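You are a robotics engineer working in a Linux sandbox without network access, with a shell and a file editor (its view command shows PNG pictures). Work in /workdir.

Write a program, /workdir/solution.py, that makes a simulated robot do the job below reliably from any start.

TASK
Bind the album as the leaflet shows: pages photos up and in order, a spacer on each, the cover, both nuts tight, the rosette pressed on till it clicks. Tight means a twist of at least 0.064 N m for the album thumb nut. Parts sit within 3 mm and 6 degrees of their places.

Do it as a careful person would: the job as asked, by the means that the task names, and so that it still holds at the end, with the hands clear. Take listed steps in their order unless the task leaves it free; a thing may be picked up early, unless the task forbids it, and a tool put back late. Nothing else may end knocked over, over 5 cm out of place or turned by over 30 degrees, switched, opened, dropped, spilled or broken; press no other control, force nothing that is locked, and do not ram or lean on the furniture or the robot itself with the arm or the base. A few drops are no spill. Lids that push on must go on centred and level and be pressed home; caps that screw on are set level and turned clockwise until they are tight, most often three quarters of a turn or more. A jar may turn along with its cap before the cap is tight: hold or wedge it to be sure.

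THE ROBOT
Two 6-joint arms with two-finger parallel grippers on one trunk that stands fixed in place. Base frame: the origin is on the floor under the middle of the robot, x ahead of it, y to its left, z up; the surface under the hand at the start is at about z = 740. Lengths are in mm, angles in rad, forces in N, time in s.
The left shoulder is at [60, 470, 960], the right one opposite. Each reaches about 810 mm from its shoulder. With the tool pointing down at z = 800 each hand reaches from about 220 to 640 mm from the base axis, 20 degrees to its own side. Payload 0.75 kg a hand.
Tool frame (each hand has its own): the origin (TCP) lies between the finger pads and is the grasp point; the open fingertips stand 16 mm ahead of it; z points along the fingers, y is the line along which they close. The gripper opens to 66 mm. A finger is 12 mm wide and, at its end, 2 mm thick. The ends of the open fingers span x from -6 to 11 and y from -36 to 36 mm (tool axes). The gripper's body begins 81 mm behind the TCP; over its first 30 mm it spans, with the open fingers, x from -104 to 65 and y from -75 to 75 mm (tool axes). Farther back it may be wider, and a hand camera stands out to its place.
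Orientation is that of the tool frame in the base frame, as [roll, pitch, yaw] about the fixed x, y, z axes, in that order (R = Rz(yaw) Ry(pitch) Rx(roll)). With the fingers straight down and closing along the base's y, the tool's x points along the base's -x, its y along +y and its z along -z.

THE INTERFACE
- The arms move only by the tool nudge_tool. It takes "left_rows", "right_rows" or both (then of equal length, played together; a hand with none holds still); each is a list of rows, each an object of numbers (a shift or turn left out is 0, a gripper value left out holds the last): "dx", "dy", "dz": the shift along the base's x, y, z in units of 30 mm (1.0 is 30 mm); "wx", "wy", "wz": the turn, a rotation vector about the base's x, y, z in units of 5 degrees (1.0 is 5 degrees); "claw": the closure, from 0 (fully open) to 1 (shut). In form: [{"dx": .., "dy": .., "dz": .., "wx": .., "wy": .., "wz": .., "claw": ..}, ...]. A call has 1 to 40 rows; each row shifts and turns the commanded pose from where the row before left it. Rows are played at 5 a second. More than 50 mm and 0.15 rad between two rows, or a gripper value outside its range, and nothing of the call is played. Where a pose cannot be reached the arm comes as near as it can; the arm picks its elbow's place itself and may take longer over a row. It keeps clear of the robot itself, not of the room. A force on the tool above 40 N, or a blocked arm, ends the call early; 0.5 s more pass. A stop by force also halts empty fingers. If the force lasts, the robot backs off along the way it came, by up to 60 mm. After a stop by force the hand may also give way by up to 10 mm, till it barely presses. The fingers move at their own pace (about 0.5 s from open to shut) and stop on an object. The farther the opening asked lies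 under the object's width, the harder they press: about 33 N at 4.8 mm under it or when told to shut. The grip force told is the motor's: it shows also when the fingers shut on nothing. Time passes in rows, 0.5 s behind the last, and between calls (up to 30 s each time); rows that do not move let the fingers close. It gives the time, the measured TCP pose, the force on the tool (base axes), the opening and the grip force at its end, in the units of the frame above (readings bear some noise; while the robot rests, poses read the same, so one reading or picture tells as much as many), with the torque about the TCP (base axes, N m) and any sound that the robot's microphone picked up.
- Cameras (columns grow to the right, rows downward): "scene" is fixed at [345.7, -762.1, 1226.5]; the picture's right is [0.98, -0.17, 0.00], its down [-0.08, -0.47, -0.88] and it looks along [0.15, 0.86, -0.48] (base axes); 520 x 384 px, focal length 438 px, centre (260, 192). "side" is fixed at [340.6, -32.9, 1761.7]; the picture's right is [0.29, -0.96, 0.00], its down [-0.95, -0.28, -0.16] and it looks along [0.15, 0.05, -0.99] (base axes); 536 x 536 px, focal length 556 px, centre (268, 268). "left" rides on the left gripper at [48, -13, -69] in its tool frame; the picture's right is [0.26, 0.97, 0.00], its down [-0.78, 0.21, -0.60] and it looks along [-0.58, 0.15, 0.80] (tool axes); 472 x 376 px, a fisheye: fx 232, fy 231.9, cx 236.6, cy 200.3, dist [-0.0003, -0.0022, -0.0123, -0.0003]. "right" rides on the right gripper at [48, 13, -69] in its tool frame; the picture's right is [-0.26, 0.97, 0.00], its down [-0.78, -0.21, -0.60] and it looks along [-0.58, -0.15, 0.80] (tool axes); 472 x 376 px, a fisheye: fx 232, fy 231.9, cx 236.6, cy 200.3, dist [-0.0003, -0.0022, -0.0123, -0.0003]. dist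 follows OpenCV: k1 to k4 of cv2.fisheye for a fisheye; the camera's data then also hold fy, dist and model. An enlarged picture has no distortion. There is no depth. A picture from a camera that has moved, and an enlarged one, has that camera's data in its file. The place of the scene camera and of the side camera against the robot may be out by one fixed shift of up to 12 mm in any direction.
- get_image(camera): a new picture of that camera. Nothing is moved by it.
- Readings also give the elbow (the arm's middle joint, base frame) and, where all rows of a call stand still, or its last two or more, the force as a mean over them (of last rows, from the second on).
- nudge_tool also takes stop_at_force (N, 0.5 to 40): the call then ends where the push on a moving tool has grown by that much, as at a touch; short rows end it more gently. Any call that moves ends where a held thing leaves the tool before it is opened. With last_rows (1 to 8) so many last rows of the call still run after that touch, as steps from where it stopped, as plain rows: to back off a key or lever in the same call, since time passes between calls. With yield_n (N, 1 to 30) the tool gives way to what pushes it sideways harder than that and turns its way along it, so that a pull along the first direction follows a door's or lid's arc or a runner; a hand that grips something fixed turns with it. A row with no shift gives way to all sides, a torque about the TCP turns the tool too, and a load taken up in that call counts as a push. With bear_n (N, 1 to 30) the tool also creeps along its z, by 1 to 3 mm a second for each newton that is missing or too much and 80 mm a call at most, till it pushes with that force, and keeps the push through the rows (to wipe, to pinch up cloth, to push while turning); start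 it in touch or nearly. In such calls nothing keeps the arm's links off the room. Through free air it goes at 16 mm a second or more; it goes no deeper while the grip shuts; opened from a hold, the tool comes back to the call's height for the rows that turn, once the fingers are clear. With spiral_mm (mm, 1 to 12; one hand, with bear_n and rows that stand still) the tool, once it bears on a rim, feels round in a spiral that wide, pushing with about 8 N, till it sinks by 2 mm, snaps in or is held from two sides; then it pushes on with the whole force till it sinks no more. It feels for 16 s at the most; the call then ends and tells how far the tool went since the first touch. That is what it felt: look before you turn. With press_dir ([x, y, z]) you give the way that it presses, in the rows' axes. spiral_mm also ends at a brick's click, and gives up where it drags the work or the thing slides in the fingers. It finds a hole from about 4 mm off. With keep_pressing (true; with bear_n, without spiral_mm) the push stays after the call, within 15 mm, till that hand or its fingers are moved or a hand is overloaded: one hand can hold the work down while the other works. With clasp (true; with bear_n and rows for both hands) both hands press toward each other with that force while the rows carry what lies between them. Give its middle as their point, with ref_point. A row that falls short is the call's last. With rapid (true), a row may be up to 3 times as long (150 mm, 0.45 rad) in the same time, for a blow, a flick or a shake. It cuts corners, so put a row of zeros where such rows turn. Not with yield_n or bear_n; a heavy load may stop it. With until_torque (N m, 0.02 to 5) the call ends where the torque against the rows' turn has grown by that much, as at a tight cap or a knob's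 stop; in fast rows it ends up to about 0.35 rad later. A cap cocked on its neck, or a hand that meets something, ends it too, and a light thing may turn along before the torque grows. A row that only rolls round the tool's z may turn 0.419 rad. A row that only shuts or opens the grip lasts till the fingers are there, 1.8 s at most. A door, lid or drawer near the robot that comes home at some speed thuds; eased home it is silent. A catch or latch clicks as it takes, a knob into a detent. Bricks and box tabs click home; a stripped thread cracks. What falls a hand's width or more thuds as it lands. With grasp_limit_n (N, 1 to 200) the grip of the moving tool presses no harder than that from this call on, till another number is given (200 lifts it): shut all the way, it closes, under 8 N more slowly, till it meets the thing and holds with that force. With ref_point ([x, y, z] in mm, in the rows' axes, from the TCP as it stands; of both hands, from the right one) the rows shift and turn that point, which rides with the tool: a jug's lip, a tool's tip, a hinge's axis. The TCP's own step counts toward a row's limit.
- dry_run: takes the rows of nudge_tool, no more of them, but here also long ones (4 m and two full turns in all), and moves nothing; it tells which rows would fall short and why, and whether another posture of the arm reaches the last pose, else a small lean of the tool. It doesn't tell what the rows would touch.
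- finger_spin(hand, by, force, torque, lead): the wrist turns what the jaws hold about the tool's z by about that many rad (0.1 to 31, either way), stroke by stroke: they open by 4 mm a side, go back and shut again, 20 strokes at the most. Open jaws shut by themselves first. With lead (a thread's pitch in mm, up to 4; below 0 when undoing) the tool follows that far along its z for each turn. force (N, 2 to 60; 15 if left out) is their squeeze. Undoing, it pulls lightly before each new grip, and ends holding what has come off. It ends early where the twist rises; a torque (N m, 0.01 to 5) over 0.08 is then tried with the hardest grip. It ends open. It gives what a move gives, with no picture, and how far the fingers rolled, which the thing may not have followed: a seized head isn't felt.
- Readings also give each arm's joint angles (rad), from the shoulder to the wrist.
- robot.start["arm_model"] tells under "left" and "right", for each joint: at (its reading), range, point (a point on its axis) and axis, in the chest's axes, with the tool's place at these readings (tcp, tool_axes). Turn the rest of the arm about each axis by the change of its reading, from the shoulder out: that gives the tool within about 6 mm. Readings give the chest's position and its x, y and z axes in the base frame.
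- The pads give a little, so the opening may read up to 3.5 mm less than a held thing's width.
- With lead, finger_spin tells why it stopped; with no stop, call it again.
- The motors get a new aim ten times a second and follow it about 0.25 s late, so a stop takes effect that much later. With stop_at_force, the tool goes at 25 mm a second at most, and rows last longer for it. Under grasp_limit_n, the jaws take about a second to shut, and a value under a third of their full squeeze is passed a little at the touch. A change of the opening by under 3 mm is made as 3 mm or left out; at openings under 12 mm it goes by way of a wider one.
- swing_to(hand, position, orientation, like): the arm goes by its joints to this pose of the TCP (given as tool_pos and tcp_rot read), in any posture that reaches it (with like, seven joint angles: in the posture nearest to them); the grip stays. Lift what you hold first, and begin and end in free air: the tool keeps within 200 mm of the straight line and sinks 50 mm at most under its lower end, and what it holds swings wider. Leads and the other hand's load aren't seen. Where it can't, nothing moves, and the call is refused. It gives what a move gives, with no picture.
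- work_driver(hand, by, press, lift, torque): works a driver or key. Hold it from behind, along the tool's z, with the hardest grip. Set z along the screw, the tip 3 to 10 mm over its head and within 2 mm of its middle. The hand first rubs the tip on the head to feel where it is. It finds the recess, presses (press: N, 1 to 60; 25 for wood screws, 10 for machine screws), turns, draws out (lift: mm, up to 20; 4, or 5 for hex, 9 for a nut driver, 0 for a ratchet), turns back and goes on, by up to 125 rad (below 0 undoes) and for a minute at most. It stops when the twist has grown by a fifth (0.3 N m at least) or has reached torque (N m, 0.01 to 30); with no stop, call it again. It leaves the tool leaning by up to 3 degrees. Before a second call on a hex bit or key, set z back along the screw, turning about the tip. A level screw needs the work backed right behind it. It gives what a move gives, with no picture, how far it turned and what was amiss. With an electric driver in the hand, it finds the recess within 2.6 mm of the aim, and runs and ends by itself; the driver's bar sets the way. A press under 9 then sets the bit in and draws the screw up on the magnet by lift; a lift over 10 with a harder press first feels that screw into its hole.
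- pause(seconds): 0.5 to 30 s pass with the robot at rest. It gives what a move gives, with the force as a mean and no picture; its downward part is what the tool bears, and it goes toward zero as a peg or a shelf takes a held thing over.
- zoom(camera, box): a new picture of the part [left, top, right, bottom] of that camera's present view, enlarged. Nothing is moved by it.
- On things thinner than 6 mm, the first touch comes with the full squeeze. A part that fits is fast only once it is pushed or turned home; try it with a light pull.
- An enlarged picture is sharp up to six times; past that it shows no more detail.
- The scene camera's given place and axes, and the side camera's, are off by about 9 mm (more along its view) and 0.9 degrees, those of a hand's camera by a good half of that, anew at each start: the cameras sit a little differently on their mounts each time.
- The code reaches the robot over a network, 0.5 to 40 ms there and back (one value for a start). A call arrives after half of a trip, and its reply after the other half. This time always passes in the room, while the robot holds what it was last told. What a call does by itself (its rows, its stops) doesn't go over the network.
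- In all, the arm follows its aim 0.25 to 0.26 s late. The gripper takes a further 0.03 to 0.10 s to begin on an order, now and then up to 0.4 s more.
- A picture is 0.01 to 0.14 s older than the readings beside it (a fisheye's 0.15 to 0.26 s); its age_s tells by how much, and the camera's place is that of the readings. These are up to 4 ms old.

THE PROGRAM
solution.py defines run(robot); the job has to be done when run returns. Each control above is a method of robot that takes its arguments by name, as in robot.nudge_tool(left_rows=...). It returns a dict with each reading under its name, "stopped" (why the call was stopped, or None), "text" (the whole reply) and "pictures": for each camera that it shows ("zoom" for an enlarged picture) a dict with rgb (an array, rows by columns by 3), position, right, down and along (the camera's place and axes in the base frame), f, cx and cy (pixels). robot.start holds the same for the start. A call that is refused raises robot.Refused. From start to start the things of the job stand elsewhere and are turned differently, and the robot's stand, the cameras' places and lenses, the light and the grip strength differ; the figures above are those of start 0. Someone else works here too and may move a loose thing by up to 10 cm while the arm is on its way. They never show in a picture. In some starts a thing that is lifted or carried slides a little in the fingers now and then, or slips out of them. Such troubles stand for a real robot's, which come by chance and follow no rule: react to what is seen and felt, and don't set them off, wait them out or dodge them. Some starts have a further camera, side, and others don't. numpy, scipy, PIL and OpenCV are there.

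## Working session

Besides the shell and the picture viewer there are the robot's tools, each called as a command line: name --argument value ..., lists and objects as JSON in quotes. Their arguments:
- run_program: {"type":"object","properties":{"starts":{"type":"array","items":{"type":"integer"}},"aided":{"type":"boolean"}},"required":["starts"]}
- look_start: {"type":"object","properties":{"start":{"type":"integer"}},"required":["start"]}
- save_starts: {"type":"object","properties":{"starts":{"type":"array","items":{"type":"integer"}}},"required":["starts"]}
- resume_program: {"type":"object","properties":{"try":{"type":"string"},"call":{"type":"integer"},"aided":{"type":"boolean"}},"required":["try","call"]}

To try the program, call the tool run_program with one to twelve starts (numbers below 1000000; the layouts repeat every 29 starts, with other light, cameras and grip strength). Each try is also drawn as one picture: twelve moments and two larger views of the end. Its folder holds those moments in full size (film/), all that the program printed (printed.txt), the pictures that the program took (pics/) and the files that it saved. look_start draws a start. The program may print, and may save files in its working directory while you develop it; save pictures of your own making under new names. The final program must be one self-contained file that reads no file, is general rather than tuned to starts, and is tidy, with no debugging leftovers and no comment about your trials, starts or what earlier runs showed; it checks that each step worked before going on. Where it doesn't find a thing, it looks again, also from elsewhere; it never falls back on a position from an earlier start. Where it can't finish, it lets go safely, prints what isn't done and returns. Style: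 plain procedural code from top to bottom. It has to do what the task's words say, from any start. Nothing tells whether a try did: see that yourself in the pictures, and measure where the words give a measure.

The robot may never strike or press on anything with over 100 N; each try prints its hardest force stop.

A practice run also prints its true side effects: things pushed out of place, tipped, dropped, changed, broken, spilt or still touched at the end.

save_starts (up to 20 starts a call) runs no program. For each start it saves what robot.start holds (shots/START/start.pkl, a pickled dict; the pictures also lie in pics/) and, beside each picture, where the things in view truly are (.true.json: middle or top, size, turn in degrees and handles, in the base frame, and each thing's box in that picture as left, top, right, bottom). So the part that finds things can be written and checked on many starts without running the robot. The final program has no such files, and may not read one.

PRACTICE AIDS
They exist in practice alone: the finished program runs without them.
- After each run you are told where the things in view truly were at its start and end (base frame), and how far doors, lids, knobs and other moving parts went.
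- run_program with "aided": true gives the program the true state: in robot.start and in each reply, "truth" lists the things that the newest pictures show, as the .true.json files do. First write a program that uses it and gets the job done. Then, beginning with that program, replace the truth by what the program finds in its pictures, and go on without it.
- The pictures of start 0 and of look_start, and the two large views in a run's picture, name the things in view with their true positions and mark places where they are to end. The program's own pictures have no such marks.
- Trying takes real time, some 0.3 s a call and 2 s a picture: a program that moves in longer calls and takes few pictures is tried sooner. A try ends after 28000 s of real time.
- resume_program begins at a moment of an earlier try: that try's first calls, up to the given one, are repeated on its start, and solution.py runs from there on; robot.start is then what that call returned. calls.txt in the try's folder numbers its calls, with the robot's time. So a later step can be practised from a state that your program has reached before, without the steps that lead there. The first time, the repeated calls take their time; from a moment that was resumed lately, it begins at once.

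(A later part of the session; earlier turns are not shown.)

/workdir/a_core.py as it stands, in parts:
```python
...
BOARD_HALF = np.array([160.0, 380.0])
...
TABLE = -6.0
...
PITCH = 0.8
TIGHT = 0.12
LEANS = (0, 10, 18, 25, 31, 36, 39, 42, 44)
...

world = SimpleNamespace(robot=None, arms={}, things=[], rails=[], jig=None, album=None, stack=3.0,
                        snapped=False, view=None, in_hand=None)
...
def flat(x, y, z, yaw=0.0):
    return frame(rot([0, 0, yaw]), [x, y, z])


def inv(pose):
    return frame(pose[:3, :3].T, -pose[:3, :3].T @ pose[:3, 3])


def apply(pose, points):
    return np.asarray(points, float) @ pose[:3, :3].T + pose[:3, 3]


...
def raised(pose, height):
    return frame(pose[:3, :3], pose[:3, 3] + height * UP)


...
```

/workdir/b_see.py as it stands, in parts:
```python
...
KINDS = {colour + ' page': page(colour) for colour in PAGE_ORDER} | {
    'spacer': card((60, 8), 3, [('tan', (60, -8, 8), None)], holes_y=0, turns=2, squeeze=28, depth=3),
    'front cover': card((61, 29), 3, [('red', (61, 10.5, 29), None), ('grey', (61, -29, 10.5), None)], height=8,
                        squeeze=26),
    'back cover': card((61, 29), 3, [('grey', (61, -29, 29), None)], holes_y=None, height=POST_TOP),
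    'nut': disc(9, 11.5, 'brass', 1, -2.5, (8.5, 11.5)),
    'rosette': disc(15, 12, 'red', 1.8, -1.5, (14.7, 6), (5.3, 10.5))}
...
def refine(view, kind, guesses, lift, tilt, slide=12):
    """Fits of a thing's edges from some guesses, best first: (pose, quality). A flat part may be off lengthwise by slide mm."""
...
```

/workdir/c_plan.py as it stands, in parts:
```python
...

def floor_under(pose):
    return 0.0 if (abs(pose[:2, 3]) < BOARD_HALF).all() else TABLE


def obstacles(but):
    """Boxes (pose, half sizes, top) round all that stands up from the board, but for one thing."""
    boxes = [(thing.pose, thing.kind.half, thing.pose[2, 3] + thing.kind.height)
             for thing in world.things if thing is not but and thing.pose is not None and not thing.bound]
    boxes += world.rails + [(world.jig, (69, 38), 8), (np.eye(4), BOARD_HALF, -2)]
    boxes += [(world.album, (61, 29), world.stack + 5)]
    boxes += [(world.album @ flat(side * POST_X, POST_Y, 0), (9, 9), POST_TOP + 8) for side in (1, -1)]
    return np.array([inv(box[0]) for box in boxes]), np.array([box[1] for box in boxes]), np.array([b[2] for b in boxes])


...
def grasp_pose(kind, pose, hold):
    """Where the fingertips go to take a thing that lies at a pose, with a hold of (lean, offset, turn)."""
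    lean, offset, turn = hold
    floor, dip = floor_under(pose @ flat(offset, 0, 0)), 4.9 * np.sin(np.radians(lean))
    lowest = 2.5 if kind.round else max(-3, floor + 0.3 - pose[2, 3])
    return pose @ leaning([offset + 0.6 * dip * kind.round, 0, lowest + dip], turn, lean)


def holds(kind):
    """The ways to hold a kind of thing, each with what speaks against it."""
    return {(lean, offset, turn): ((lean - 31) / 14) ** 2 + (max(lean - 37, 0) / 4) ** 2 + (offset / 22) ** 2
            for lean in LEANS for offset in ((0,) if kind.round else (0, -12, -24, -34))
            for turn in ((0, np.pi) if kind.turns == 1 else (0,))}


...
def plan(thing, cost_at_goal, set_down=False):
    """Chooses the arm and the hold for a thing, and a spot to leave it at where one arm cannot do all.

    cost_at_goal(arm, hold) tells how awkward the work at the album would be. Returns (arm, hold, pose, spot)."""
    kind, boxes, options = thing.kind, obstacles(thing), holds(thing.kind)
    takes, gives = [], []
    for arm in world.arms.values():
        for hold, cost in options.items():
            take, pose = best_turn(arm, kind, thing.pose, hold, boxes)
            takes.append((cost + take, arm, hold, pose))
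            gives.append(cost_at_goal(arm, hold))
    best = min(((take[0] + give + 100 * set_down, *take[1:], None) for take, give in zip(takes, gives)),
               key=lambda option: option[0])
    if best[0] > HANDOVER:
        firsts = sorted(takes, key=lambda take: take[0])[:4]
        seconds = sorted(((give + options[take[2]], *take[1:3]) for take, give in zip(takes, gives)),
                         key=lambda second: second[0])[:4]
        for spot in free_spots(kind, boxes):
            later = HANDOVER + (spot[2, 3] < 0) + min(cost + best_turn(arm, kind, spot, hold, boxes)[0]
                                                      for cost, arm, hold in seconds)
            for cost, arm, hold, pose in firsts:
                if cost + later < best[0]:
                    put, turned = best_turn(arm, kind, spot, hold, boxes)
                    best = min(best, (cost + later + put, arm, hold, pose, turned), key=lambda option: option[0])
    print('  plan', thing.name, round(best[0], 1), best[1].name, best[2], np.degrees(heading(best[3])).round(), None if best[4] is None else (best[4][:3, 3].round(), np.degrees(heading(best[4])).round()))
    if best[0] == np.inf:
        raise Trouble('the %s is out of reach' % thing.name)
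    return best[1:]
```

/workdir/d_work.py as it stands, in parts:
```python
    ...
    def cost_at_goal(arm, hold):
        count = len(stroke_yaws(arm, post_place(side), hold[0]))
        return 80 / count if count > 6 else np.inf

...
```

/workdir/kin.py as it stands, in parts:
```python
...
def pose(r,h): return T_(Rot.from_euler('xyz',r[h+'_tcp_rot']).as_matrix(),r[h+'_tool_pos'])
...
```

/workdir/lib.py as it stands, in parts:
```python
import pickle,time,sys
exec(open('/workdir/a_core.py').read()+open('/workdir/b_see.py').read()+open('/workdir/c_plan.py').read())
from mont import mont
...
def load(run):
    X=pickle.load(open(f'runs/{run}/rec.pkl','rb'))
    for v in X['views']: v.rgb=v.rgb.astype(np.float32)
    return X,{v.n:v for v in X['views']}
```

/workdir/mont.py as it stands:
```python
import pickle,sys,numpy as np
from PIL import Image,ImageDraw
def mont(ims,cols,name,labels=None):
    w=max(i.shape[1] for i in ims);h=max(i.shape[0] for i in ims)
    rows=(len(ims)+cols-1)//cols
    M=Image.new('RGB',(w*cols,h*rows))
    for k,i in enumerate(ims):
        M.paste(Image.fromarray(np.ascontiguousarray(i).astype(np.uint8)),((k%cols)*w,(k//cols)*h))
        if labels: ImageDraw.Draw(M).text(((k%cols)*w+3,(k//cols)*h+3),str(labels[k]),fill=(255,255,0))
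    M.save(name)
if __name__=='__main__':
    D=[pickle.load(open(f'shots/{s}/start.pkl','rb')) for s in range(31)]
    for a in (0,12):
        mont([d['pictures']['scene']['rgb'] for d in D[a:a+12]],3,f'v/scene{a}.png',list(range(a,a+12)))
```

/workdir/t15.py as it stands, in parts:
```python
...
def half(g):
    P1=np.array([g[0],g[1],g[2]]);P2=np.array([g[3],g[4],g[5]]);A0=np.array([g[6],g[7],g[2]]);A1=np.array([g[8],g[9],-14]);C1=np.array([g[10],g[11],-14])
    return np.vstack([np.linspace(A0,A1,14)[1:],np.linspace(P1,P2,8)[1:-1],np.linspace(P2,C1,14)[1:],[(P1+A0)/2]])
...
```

```bash
cd /workdir; cat t50.py; cat t43.py; grep -h "  nut " runs/033_start*/printed.txt | cut -c1-150 | head -70; nproc
```

```text
from lib import *
import time
def test(run,ns,name,key,stack):
    X,V=load(run); S=pickle.load(open(f'runs/{run}/states.pkl','rb')); album=pickle.loads(S[min(S)])['album']
    k=KINDS[name]
    for n in ns:
        v=V[n];t0=time.time()
        planes=[(flat(*inv(v.board)[:2,3],h),330) for h in (5,18,32)]
        planes+=[(album@frame(rot([roll,0,0]),[0,y,z]),60) for y,z,rolls in ((20,38,np.arange(-0.3,0.9,0.08)),(-28,stack,np.arange(0.1,0.7,0.15)),(28,stack,-np.arange(0.1,0.7,0.15))) for roll in rolls]
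        G=[(s,p) for pl,r in planes for s,p in search(v,k,pl,r)[:2 if r>100 else 1] if s>0.33]
        F=refine(v,k,[p for s,p in G],3,0.06)
        T=[t for t in X['rec'][n-2][2].get('truth',[]) if key in t['name']]
        print(n,'%.1fs'%(time.time()-t0),len(G),[(t['centre'],t['tilt']) for t in T])
        im=contrast(v,k)
        for p,q in F[:4]: print('     ',round(q,2),edge_strength(v,im,k,[p]),is_sound(v,k,p,q),p[:3,3],np.degrees([heading(p),np.arcsin(p[2,1]),-np.arcsin(p[2,0])]))
test('033_start8',[103,106,110,113,116,120,123],'cream page','cream',8)
test('033_start16',[70,100,104],'red page','red alb',3)
test('033_start16',[379],'green page','green',13)
test('033_start16',[438,447],'pink page','pink',18)
import re,glob,numpy as np,sys
np.set_printoptions(precision=2,suppress=True,linewidth=220)
for f in sorted(glob.glob('runs/%s_*/printed.txt'%sys.argv[1])):
    txt=open(f,errors='ignore').read()
    for part in txt.split('  started')[1:]:
        part=part.split('CHECKPOINT')[0]
        T=[];H=[];stop=False
        for l in part.splitlines():
            m=re.search(r'turn (-?[\d.]+) (-?[\d.]+) ([\d.]+) (.*)',l)
            if m:
                nuts=re.findall(r'\[ *(\d+) +(-?\d+) +(\d+)\] (-?\d+) (\d+)',m[4])[:-1]
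                T.append((float(m[1]),float(m[2]),[int(n[3]) for n in nuts]))
            m=re.match(r'  nut [\d.]+ \[.*?\] ([\d.]+) ([\d.]+)',l)
            if m: H.append((float(m[2]),float(m[1])))
        mv=[True]+[max([abs((a-b+180)%360-180) for a,b in zip(x[2],y[2])]+[0])>0.5*y[0] for x,y in zip(T,T[1:])]
        tw=np.array([t[1] for t in T]);mv=np.array(mv);an=np.array([t[0] for t in T])
        full=an>0.8*np.median(an)
        lo=tw[mv&full]
        print(f.split('/')[1],len(T),'deg',np.median(an),'loose thirds',np.array([p.mean() for p in np.array_split(lo,3)]),'sd %.3f max %.2f'%(lo.std(),lo.max()),'tight',tw[~mv&full][:12])
        print('     ',' '.join('%.1f:%.1f'%h for h in H))
  nut 1.0 [ 0.6 -0.1 -0.2 -0.4 -0.1 -0. ] 33.9 0.0 [545  70 788] -51 0 | [505  50 765] -90 0 |
  nut 1.0 [-1.   1.  -0.2 -0.2 -0.5 -0. ] 32.8 1.35 [544  71 787] -172 0 | [504  51 765] -90 0 |
  nut 1.0 [ 0.1 -0.1 -0.2 -0.2 -0.2 -0. ] 32.0 2.69 [544  71 786] 68 0 | [504  51 765] -90 0 |
  nut 1.0 [ 0.1  0.1 -0.2 -0.1 -0.4 -0. ] 30.8 4.04 [544  71 785] -51 0 | [504  51 765] -90 0 |
  nut 1.0 [ 0.2 -0.3 -0.2 -0.2 -0.2 -0. ] 29.7 5.39 [544  71 784] -170 0 | [505  50 765] -90 0 |
  nut 1.0 [-0.2  0.2 -0.2  0.3  0.5 -0. ] 29.1 5.9 [544  71 783] 8 0 | [504  51 765] -90 0 |
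  nut 1.0 [ 0.5 -0.1 -0.2  0.8  0.5 -0. ] 33.5 0.0 [545  71 783] 4 0 | [465  71 788] 53 0 | [505  51 765] -90 0 |
  nut 1.0 [-0.2 -0.1 -0.2  0.9  0.2 -0. ] 32.9 0.87 [544  71 783] 4 0 | [464  71 787] 99 0 | [504  51 765] -90 0 |
  nut 1.0 [-0.8 -0.7 -0.2  0.5  0.3 -0. ] 32.2 1.73 [543  71 783] 4 0 | [463  71 787] 142 0 | [503  51 765] -90 0 |
  nut 1.0 [ 0.8  0.  -0.2  0.6 -0.2 -0. ] 31.4 2.6 [544  71 783] 4 0 | [464  71 786] -179 0 | [504  51 765] -90 0 |
  nut 1.0 [-0.8 -0.1 -0.2  0.6  0.4 -0. ] 30.7 3.47 [543  71 783] 4 0 | [463  71 785] -134 0 | [503  51 765] -90 0 |
  nut 1.0 [-0.  -0.1 -0.2  0.2  0.  -0. ] 30.0 4.33 [543  71 783] 4 0 | [463  71 785] -94 0 | [503  51 765] -90 0 |
  nut 1.0 [ 0.  -0.  -0.2  0.4  0.  -0. ] 29.1 5.19 [543  71 783] 4 0 | [463  71 784] -50 0 | [503  51 765] -90 0 |
  nut 1.0 [ 0.   0.1 -0.2  1.   0.1 -0. ] 29.2 5.62 [543  71 783] 4 0 | [463  71 784] 147 0 | [503  51 765] -90 0 |
  nut 1.0 [ 0.4  0.8 -0.2  0.6  0.3 -0. ] 28.7 6.04 [543  71 783] 4 0 | [463  72 783] 90 0 | [503  52 765] -90 0 |
  nut 1.0 [ 0.5 -0.4 -0.2 -0.1 -0.1 -0. ] 29.0 6.16 [544  71 783] 4 0 | [464  72 783] 90 0 | [504  51 765] -90 0 |
  nut 1.0 [-0.5  0.4 -0.2  0.3 -0.  -0. ] 29.1 6.39 [543  71 783] 4 0 | [463  72 783] 90 0 | [503  52 765] -90 0 |
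  nut 1.0 [ 0.5 -0.  -0.2  0.6  0.6 -0. ] 28.5 6.7 [544  71 783] 4 0 | [464  72 783] 90 0 | [504  52 765] -91 0 |
  nut 1.0 [-0.5  0.1 -0.2 -0.1  0.5 -0. ] 28.8 6.79 [543  72 783] 4 0 | [463  72 783] 90 0 | [503  52 765] -90 0 |
  nut 1.0 [ 0.8 -0.5 -0.2 -0.4  0.1 -0. ] 33.8 0.0 [545 120 788] 168 0 | [505 100 765] -90 0 |
  nut 1.0 [-1.   0.9 -0.2  0.5 -0.3 -0. ] 32.2 1.68 [544 121 787] -89 0 | [504 101 765] -90 0 |
  nut 1.0 [ 0.1  0.1 -0.2  0.7 -0.2 -0. ] 31.0 3.43 [543 122 785] -3 0 | [503 102 765] -90 0 |
  nut 1.0 [-0.1  0.  -0.2  0.4  0.2 -0. ] 29.5 5.17 [541 122 784] 80 0 | [501 102 765] -90 0 |
  nut 0.9 [ 0.9 -0.3 -0.2  0.8  1.  -0. ] 28.4 5.85 [541 123 783] -116 0 | [501 102 765] -90 0 |
  nut 1.0 [-0.  -1.  -0.2  0.4  0.2 -0. ] 34.1 0.0 [542 122 783] -116 0 | [462 122 788] -98 0 | [502 102 765] -90 0 |
  nut 1.0 [-0.2  0.  -0.2  0.5  0.8 -0. ] 32.4 2.01 [542 122 783] -116 0 | [462 122 786] -99 0 | [502 102 765] -90 0 |
  nut 1.0 [ 0.1  0.  -0.2 -0.1  0.1 -0. ] 30.8 4.02 [541 122 783] -116 0 | [461 122 785] -100 0 | [501 102 765] -90 0 |
  nut 1.0 [ 0.1  0.2 -0.2 -0.3  0.4 -0. ] 29.4 5.77 [542 122 783] -116 0 | [462 122 783] -7 0 | [501 102 765] -90 0 |
  nut 1.0 [ 0.5  0.1 -0.2  0.1  0.3 -0. ] 33.6 0.0 [545 -30 788] -90 0 | [505 -50 765] -90 0 |
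  nut 1.0 [-0.1  0.1 -0.2  0.3  0.3 -0. ] 32.6 1.21 [545 -30 787] 151 0 | [505 -50 765] -90 0 |
  nut 1.0 [ 0.4  0.4 -0.2  0.8  0.8 -0. ] 32.2 2.35 [541 -28 786] 27 0 | [501 -48 765] -90 0 |
  nut 1.0 [-0.2 -0.4 -0.3  0.9  0.6 -0. ] 30.2 3.55 [543 -28 785] -129 0 | [503 -48 765] -90 0 |
  nut 1.0 [-0.1  0.3 -0.2  0.6  0.9 -0. ] 29.9 4.69 [543 -28 784] 162 0 | [502 -47 765] -90 0 |
  nut 0.98 [ 0.  -0.4 -0.2 -0.3  0.2 -0. ] 28.8 5.26 [542 -28 783] -46 0 | [502 -48 765] -91 0 |
  nut 0.92 [-0.4  0.  -0.2 -0.2 -0.2 -0. ] 28.6 5.68 [542 -28 783] -46 0 | [501 -47 765] -90 0 |
  nut 1.0 [ 0.4 -0.  -0.2  0.7  0.5 -0. ] 29.0 5.82 [542 -28 783] -46 0 | [502 -47 765] -91 0 |
  nut 1.0 [ 0.   0.  -0.2  0.4 -0.3 -0. ] 28.9 5.96 [542 -28 783] -46 0 | [502 -47 765] -91 0 |
  nut 1.0 [-0.   0.1 -0.2  0.1  0.1 -0. ] 29.0 6.38 [542 -27 783] -46 0 | [501 -47 765] -91 0 |
  nut 1.0 [ 0.2  0.1 -0.2  0.4  0.5 -0. ] 28.9 6.94 [541 -27 783] -46 0 | [501 -47 765] -91 0 |
  nut 1.0 [-0.   0.  -0.2  0.5  0.7 -0. ] 28.8 8.06 [541 -27 783] -46 0 | [500 -46 765] -91 0 |
  nut 1.0 [-0.1  0.1 -0.2  0.9  0.9 -0. ] 29.0 9.18 [540 -26 783] -46 0 | [499 -45 765] -91 0 |
  nut 1.0 [ 0.  -0.1 -0.1  1.  -0.1 -0. ] 29.2 10.3 [538 -25 783] -46 0 | [498 -45 765] -90 0 |
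  nut 0.95 [ 0.7 -0.3 -0.1 -0.8  0.8 -0. ] 34.6 0.0 [546  70 788] -167 0 | [506  50 765] -90 0 |
  nut 0.95 [-0.9  0.7 -0.2 -0.7 -0.1 -0. ] 33.2 1.33 [545  70 787] 69 0 | [505  50 765] -90 0 |
  nut 1.0 [ 0.   0.2 -0.2 -0.8 -0.4 -0. ] 32.2 2.67 [544  71 786] -51 0 | [504  50 765] -90 0 |
  nut 1.0 [-0.  -0.  -0.2 -0.6  0.2 -0. ] 31.2 4.01 [544  71 785] -172 0 | [504  51 765] -90 0 |
  nut 1.0 [-0.   0.  -0.1 -1.  -0.1 -0. ] 30.1 5.34 [544  71 784] 69 0 | [504  51 765] -90 0 |
  nut 1.0 [ 1.1 -1.  -0.1 -0.4  0.6 -0. ] 34.9 0.0 [545  70 783] -107 0 | [465  70 788] 157 0 | [505  50 765] -90 0 |
  nut 1.0 [-1.   1.  -0.1 -0.5  0.4 -0. ] 33.3 2.01 [544  71 783] -107 0 | [464  71 786] 158 0 | [504  51 765] -90 0 |
  nut 1.0 [ 0.1 -0.  -0.1 -0.3  0.3 -0. ] 31.8 4.0 [544  71 783] -107 0 | [464  71 785] 159 0 | [504  51 765] -90 0 |
  nut 1.0 [ 1.  -0.2 -0.1 -0.4  0.4 -0. ] 30.1 6.0 [545  70 783] -107 0 | [465  71 783] -122 0 | [505  51 765] -90 0 |
  nut 0.95 [-0.7  0.2 -0.2  0.5 -0.4 -0. ] 29.2 6.05 [544  71 783] -107 0 | [464  71 783] -122 0 | [504  51 765] -90 0 |
  nut 1.0 [ 0.6  1.  -0.2  1.8  0.2 -0. ] 34.4 0.0 [545  20 788] -171 0 | [505   0 765] -90 0 |
  nut 1.0 [ 0.   0.  -0.2  1.8  1.3 -0. ] 33.9 0.73 [545  21 788] -60 0 | [505   1 765] -90 0 |
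  nut 1.0 [-0.  -0.2 -0.2  3.   0.6 -0. ] 33.2 1.45 [543  21 787] 33 0 | [503   1 765] -90 0 |
  nut 1.0 [-0.2  0.1 -0.2  2.4  1.4 -0. ] 32.6 2.24 [542  21 786] 112 0 | [502   1 765] -90 0 |
  nut 1.0 [ 0.1 -0.6 -0.2  2.8  0.7 -0. ] 32.1 3.04 [541  20 786] -173 0 | [501   0 765] -90 0 |
  nut 1.0 [-0.1  0.5 -0.2  3.   0.9 -0. ] 31.4 3.83 [539  20 785] -94 0 | [499   0 765] -90 0 |
  nut 1.0 [-0.1 -0.5 -0.2  1.9  0.8 -0. ] 30.7 4.62 [538  20 785] -20 0 | [498   0 765] -90 0 |
  nut 1.0 [ 0.  -0.1 -0.2  2.3  0.6 -0. ] 29.9 5.41 [536  20 784] 54 0 | [496   0 765] -90 0 |
  nut 1.0 [-0.6  0.5 -0.1  0.2  1.6 -0. ] 30.5 5.95 [534  20 783] -137 0 | [494   0 765] -90 0 |
  nut 1.0 [ 0.8 -0.7 -0.2 -0.   0.1 -0. ] 33.9 0.0 [546  69 788] -99 0 | [506  49 765] -90 0 |
  nut 1.0 [-0.8  0.4 -0.3 -0.  -0.1 -0. ] 32.8 1.35 [545  70 787] 120 0 | [504  50 765] -90 0 |
  nut 1.0 [ 0.4  0.  -0.2 -0.1  0.1 -0. ] 31.7 2.7 [545  70 786] -20 0 | [505  50 765] -90 0 |
  nut 1.0 [ 0.2 -0.3 -0.2 -0.1 -0.  -0. ] 30.6 4.04 [545  70 785] -141 0 | [505  50 765] -90 0 |
  nut 0.92 [-0.4  0.7 -0.3  0.4  0.2 -0. ] 30.0 4.39 [545  70 785] 95 0 | [505  50 765] -90 0 |
  nut 1.0 [ 0.2  0.2 -0.2  0.9  1.1 -0. ] 33.7 0.0 [545  71 785] 71 0 | [465  71 788] -34 0 | [505  51 765] -90 0 |
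  nut 1.0 [-0.7 -0.3 -0.2  1.4  1.  -0. ] 33.3 0.8 [545  70 785] 71 0 | [465  70 788] 36 0 | [504  50 765] -90 0 |
  nut 1.0 [-0.3 -0.7 -0.2  0.4  0.4 -0. ] 32.6 1.6 [544  70 785] 72 0 | [464  70 787] 100 0 | [504  50 765] -90 0 |
  nut 1.0 [ 0.   0.1 -0.2  0.6  1.4 -0. ] 31.8 2.39 [544  70 785] 72 0 | [464  70 786] 161 0 | [504  50 765] -90 0 |
2
```

```bash
cd /workdir; python3 - <<'EOF'
import re
s=open('c_plan.py').read()
s=s.replace('''def floor_under(pose):
    return 0.0 if (abs(pose[:2, 3]) < BOARD_HALF).all() else TABLE
''','''def floor_under(place):
    """Height of the album, the board or the table, whichever lies under a place."""
    if world.album is not None and (abs(apply(inv(world.album), place)[:2]) < (60, 27)).all():
        return world.stack
    return 0.0 if (abs(place[:2]) < BOARD_HALF).all() else TABLE
''')
s=s.replace('''    boxes += world.rails + [(world.jig, (69, 38), 8), (np.eye(4), BOARD_HALF, -2)]
    boxes += [(world.album, (61, 29), world.stack + 5)]
''','''    boxes += world.fixtures + [(np.eye(4), BOARD_HALF, -2), (world.album, (61, 29), world.stack + 5)]
''')
s=s.replace('''    floor, dip = floor_under(pose @ flat(offset, 0, 0)), 4.9 * np.sin(np.radians(lean))
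    lowest = 2.5 if kind.round else max(-3, floor + 0.3 - pose[2, 3])
    return''','''    lowest, dip = -kind.depth, 4.9 * np.sin(np.radians(lean))
    if not kind.round:
        fingers = apply(pose, [[offset, side * (kind.half[1] + 2), 0] for side in (1, -1)])
        lowest = max(lowest, *(floor_under(place) + 0.3 - place[2] for place in fingers))
    return''')
s=s.replace('''    return {(lean, offset, turn): ((lean - 31) / 14) ** 2 + (max(lean - 37, 0) / 4) ** 2 + (offset / 22) ** 2
            for lean in LEANS for offset in ((0,) if kind.round else (0, -12, -24, -34))
            for turn in ((0, np.pi) if kind.turns == 1 else (0,))}''','''    offsets, fair = (kind.half[0] * np.array([0, -0.33, -0.6]), kind.half[0] / 7) if kind.round else ((0, -12, -24, -34), 22)
    return {(lean, offset, turn): ((lean - 31) / 14) ** 2 + (max(lean - 37, 0) / 4) ** 2 + (offset / fair) ** 2
            for lean in LEANS for offset in offsets for turn in ((0, np.pi) if kind.turns == 1 else (0,))}''')
s=s.replace('''            gives.append(cost_at_goal(arm, hold))''','''            gives.append(np.inf if kind.round and hold[1] else cost_at_goal(arm, hold))''')
open('c_plan.py','w').write(s)
s=open('a_core.py').read()
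s=s.replace("rails=[], jig=None, album=None","fixtures=[], album=None")
s=s.replace("TIGHT = 0.12","TIGHT = 0.064")
open('a_core.py','w').write(s)
s=open('b_see.py').read()
s=s.replace("(8.5, 11.5))","(8.3, 11.5))")
open('b_see.py','w').write(s)
EOF
cat > t53.py <<'EOF'
from lib import *
import re
for run in ('033_start27','033_start13','033_start6','033_start11','033_start1'):
    X,V=load(run); out=[]
    for v in X['views']:
        F=[f for f in v.fits if f[0]=='nut' and f[2]==(4,0.01)]
        if F:
            T=[t for t in X['rec'][v.n-2][2].get('truth',[]) if 'nut' in t['name'] and t['centre'][2]>775]
            p,q=refine(v,KINDS['nut'],F[0][1],4,0.01)[0]
            p2,q2=refine(v,KINDS['nut'],[raised(F[0][1][0],2)],4,0.01)[0]
            out.append('%.1f/%.1f(%.2f)%.1f'%(p[2,3],p2[2,3],q,max(t['centre'][2] for t in T)-746-5.75 if T else 0))
    print(run,' '.join(out))
EOF
python3 t53.py
```

```text
033_start27 36.3/36.8(0.95)36.2 34.8/35.2(0.95)35.2 33.8/34.2(1.00)34.2 32.8/33.2(1.00)33.2 31.8/32.2(1.00)32.2 36.6/37.1(1.00)36.2 35.0/35.4(1.00)34.2 33.5/34.0(1.00)33.2 31.8/32.2(1.00)31.2 30.9/31.4(0.95)31.2
033_start13 35.2/35.6(1.00)36.2 34.2/34.5(1.00)35.2 33.7/34.1(1.00)34.2 31.8/32.2(1.00)33.2 31.5/31.9(1.00)32.2 30.5/30.9(0.97)31.2 30.3/30.6(0.93)31.2 30.6/31.0(1.00)31.2 30.5/30.9(1.00)31.2 30.6/31.0(1.00)31.2 30.5/30.9(1.00)31.2 30.4/30.8(1.00)31.2 30.6/30.9(1.00)31.2 30.8/31.1(1.00)31.2
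033_start6 35.5/35.8(1.00)36.2 34.2/34.5(1.00)35.2 33.2/33.5(1.00)34.2 32.1/32.4(1.00)33.2 31.5/31.8(0.93)33.2 35.4/35.8(1.00)36.2 34.9/35.3(1.00)36.2 34.2/34.6(1.00)35.2 33.4/33.8(1.00)34.2 32.8/33.2(1.00)34.2 32.1/32.5(1.00)33.2 31.3/31.7(1.00)33.2 31.0/31.4(1.00)33.2 30.9/31.3(1.00)33.2
033_start11 35.5/35.9(1.00)36.2 33.9/34.3(1.00)35.2 32.6/33.0(1.00)33.2 31.2/31.6(1.00)32.2 30.1/30.5(0.90)31.2 35.8/36.2(1.00)36.2 34.0/34.4(1.00)34.2 32.5/32.9(1.00)33.2 31.1/31.5(1.00)31.2
033_start1 35.5/35.8(1.00)36.2 34.3/34.7(1.00)35.2 33.5/33.9(1.00)34.2 32.4/32.7(1.00)33.2 31.3/31.6(1.00)32.2 30.7/31.1(1.00)31.2 35.2/35.6(1.00)36.2 34.5/34.9(1.00)35.2 33.8/34.2(1.00)35.2 33.0/33.4(1.00)34.2 32.3/32.7(1.00)33.2 31.6/32.0(1.00)33.2 30.7/31.1(1.00)32.2 30.8/31.2(1.00)32.2 30.4/30.8(1.00)31.2 30.6/31.0(1.00)31.2 30.7/31.1(1.00)31.2 30.2/30.6(1.00)31.2 30.5/30.9(1.00)31.2
```

```bash
cd /workdir; cat > t53.py <<'EOF'
from lib import *
import re
for run in ('033_start27','033_start13','033_start6','033_start11','033_start1','033_start3'):
    X,V=load(run); out=[]
    for v in X['views']:
        F=[f for f in v.fits if f[0]=='nut' and f[2]==(4,0.01)]
        if F:
            g=F[0][1][0]
            p,q=refine(v,KINDS['nut'],[g],30,0.003)[0]
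            p0,q0=refine(v,KINDS['nut'],[flat(*g[:2,3],33)],30,0.003)[0]
            out.append('%.1f/%.1f(%.2f)'%(p[2,3],p0[2,3],q0))
    print(run,' '.join(out))
EOF
python3 t53.py
```

```text
033_start27 36.3/36.3(0.95) 34.7/34.7(0.95) 33.7/33.7(1.00) 32.7/32.7(1.00) 31.6/31.7(1.00) 36.7/36.7(1.00) 35.0/35.0(1.00) 33.6/33.6(1.00) 31.8/31.9(1.00) 30.7/30.7(0.95)
033_start13 34.9/34.9(1.00) 33.9/33.9(1.00) 33.6/33.6(1.00) 31.4/31.4(1.00) 31.2/31.2(1.00) 30.0/30.0(0.97) 29.9/29.9(0.93) 30.4/30.4(1.00) 30.2/30.2(1.00) 30.5/30.5(1.00) 30.4/30.4(1.00) 30.3/30.3(1.00) 30.5/30.5(1.00) 30.7/30.7(1.00)
033_start6 35.3/35.3(1.00) 34.0/34.0(1.00) 32.9/32.9(1.00) 31.8/31.8(1.00) 31.2/31.2(0.93) 35.1/35.1(1.00) 34.7/34.7(1.00) 34.0/33.9(1.00) 33.1/33.1(1.00) 32.6/32.6(1.00) 31.8/31.8(1.00) 31.0/31.0(1.00) 30.7/30.7(1.00) 30.8/30.8(1.00)
033_start11 35.2/35.2(1.00) 33.6/33.6(1.00) 32.4/32.4(1.00) 30.9/30.9(1.00) 29.6/29.6(0.90) 35.6/35.6(1.00) 33.8/33.8(1.00) 32.3/32.3(1.00) 30.9/30.9(1.00)
033_start1 35.3/35.2(1.00) 34.1/34.1(1.00) 33.3/33.3(1.00) 32.2/32.2(1.00) 31.1/31.1(1.00) 30.4/30.5(1.00) 34.9/34.8(1.00) 34.2/34.2(1.00) 33.5/33.5(1.00) 32.7/32.6(1.00) 32.0/32.0(1.00) 31.3/31.3(1.00) 30.4/30.4(1.00) 30.5/30.6(1.00) 30.1/30.1(1.00) 30.4/30.4(1.00) 30.6/30.6(1.00) 30.0/30.0(1.00) 30.3/30.3(1.00)
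033_start3 35.8/35.8(1.00) 35.2/35.2(1.00) 34.6/34.6(1.00) 33.9/33.9(1.00) 33.5/33.5(1.00) 32.7/32.7(1.00) 32.0/32.0(1.00) 31.3/31.3(1.00) 32.2/32.2(1.00)
```

```bash
cd /workdir; ls runs/033_start3 runs/033_start3/film | head -40; ls runs/033_start13
```

```text
runs/033_start3:
calls.txt
film
film.png
pics
printed.txt
rec.pkl
solution.py
states.pkl

runs/033_start3/film:
00_0s.png
01_56s.png
02_93s.png
03_172s.png
04_273s.png
05_440s.png
06_627s.png
07_864s.png
08_1070s.png
09_1326s.png
10_1553s.png
11_1886s.png
calls.txt
film
film.png
pics
printed.txt
rec.pkl
solution.py
states.pkl
```

```bash
cd /workdir; cat > t54.py <<'EOF'
from lib import *
import re
for run in ('033_start27','033_start13','033_start6','033_start11','033_start1','033_start3'):
    X,V=load(run); out=[]
    for v in X['views']:
        F=[f for f in v.fits if f[0] in('nut','rosette') and f[2]==(0.3,0.015)]
        if F:
            g=F[0][1][0];k=KINDS[F[0][0]]
            p,q=refine(v,k,[g],30,0.015)[0]
            p0,q0=refine(v,k,[g],0.3,0.015)[0]
            out.append('%s %.1f(%.2f/%.2f)'%(F[0][0][0],(inv(g)@p)[2,3],q,q0))
    print(run,' '.join(out))
    out=[]
    for v in X['views']:
        F=[f for f in v.fits if f[0] in('nut','rosette') and f[2]==(3,0.04)]
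        if F:
            k=KINDS[F[0][0]]
            p,q=refine(v,k,F[0][1],3,0.04)[0]
            out.append('%s %.2f'%(F[0][0][0],q))
    print('   sight',' '.join(out))
EOF
python3 t54.py
```

```text
033_start27 n -1.4(1.00/1.00) n -2.0(1.00/1.00) n -1.8(1.00/1.00) n -0.6(1.00/1.00) n -1.6(1.00/1.00) n -1.1(0.94/0.94) r 5.4(0.89/0.92) r 6.2(0.91/0.86) r 5.5(0.89/0.85)
   sight n 1.00 n 1.00 n 0.90 n 1.00 r 0.99 r 0.99
033_start13 n -0.5(1.00/1.00) n -0.8(1.00/1.00) n -0.7(1.00/1.00)
   sight n 1.00
033_start6 n -0.5(0.95/0.95) n -0.7(0.95/0.95) n -0.5(0.95/0.95) n -2.3(1.00/1.00) n -2.0(1.00/1.00) n -2.5(1.00/1.00)
   sight n 1.00 n 1.00 n 1.00
033_start11 n 1.6(0.82/0.88) n -0.2(0.82/0.82) n -2.6(0.89/0.89) n -2.1(0.89/0.89) n -2.1(0.94/0.94) n -2.3(0.94/0.94) r -2.8(0.80/0.91) r -2.9(0.95/1.00) r -2.6(1.00/0.98) r -0.7(0.97/0.97) r -0.9(0.97/0.95) r -0.8(0.97/0.97)
   sight n 1.00 n 0.95 n 0.88 r 1.00 r 0.99 r 0.97
033_start1 n -1.1(1.00/1.00) n -1.2(1.00/1.00) n -0.8(0.95/0.95) n -1.5(1.00/1.00) n -1.5(1.00/1.00) n -3.0(1.00/1.00) r 11.5(0.84/0.97) r 1.0(0.86/0.98) r 10.8(0.76/0.97) r 11.3(0.81/0.97) r 10.7(0.78/0.95)
   sight n 1.00 n 0.88 r 1.00 r 0.99
033_start3 n 0.4(1.00/1.00) n 0.4(1.00/1.00) n 0.4(1.00/1.00)
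   sight n 1.00 n 0.30 n 0.35 n 0.30 n 0.30 n 0.30 n 0.30
```

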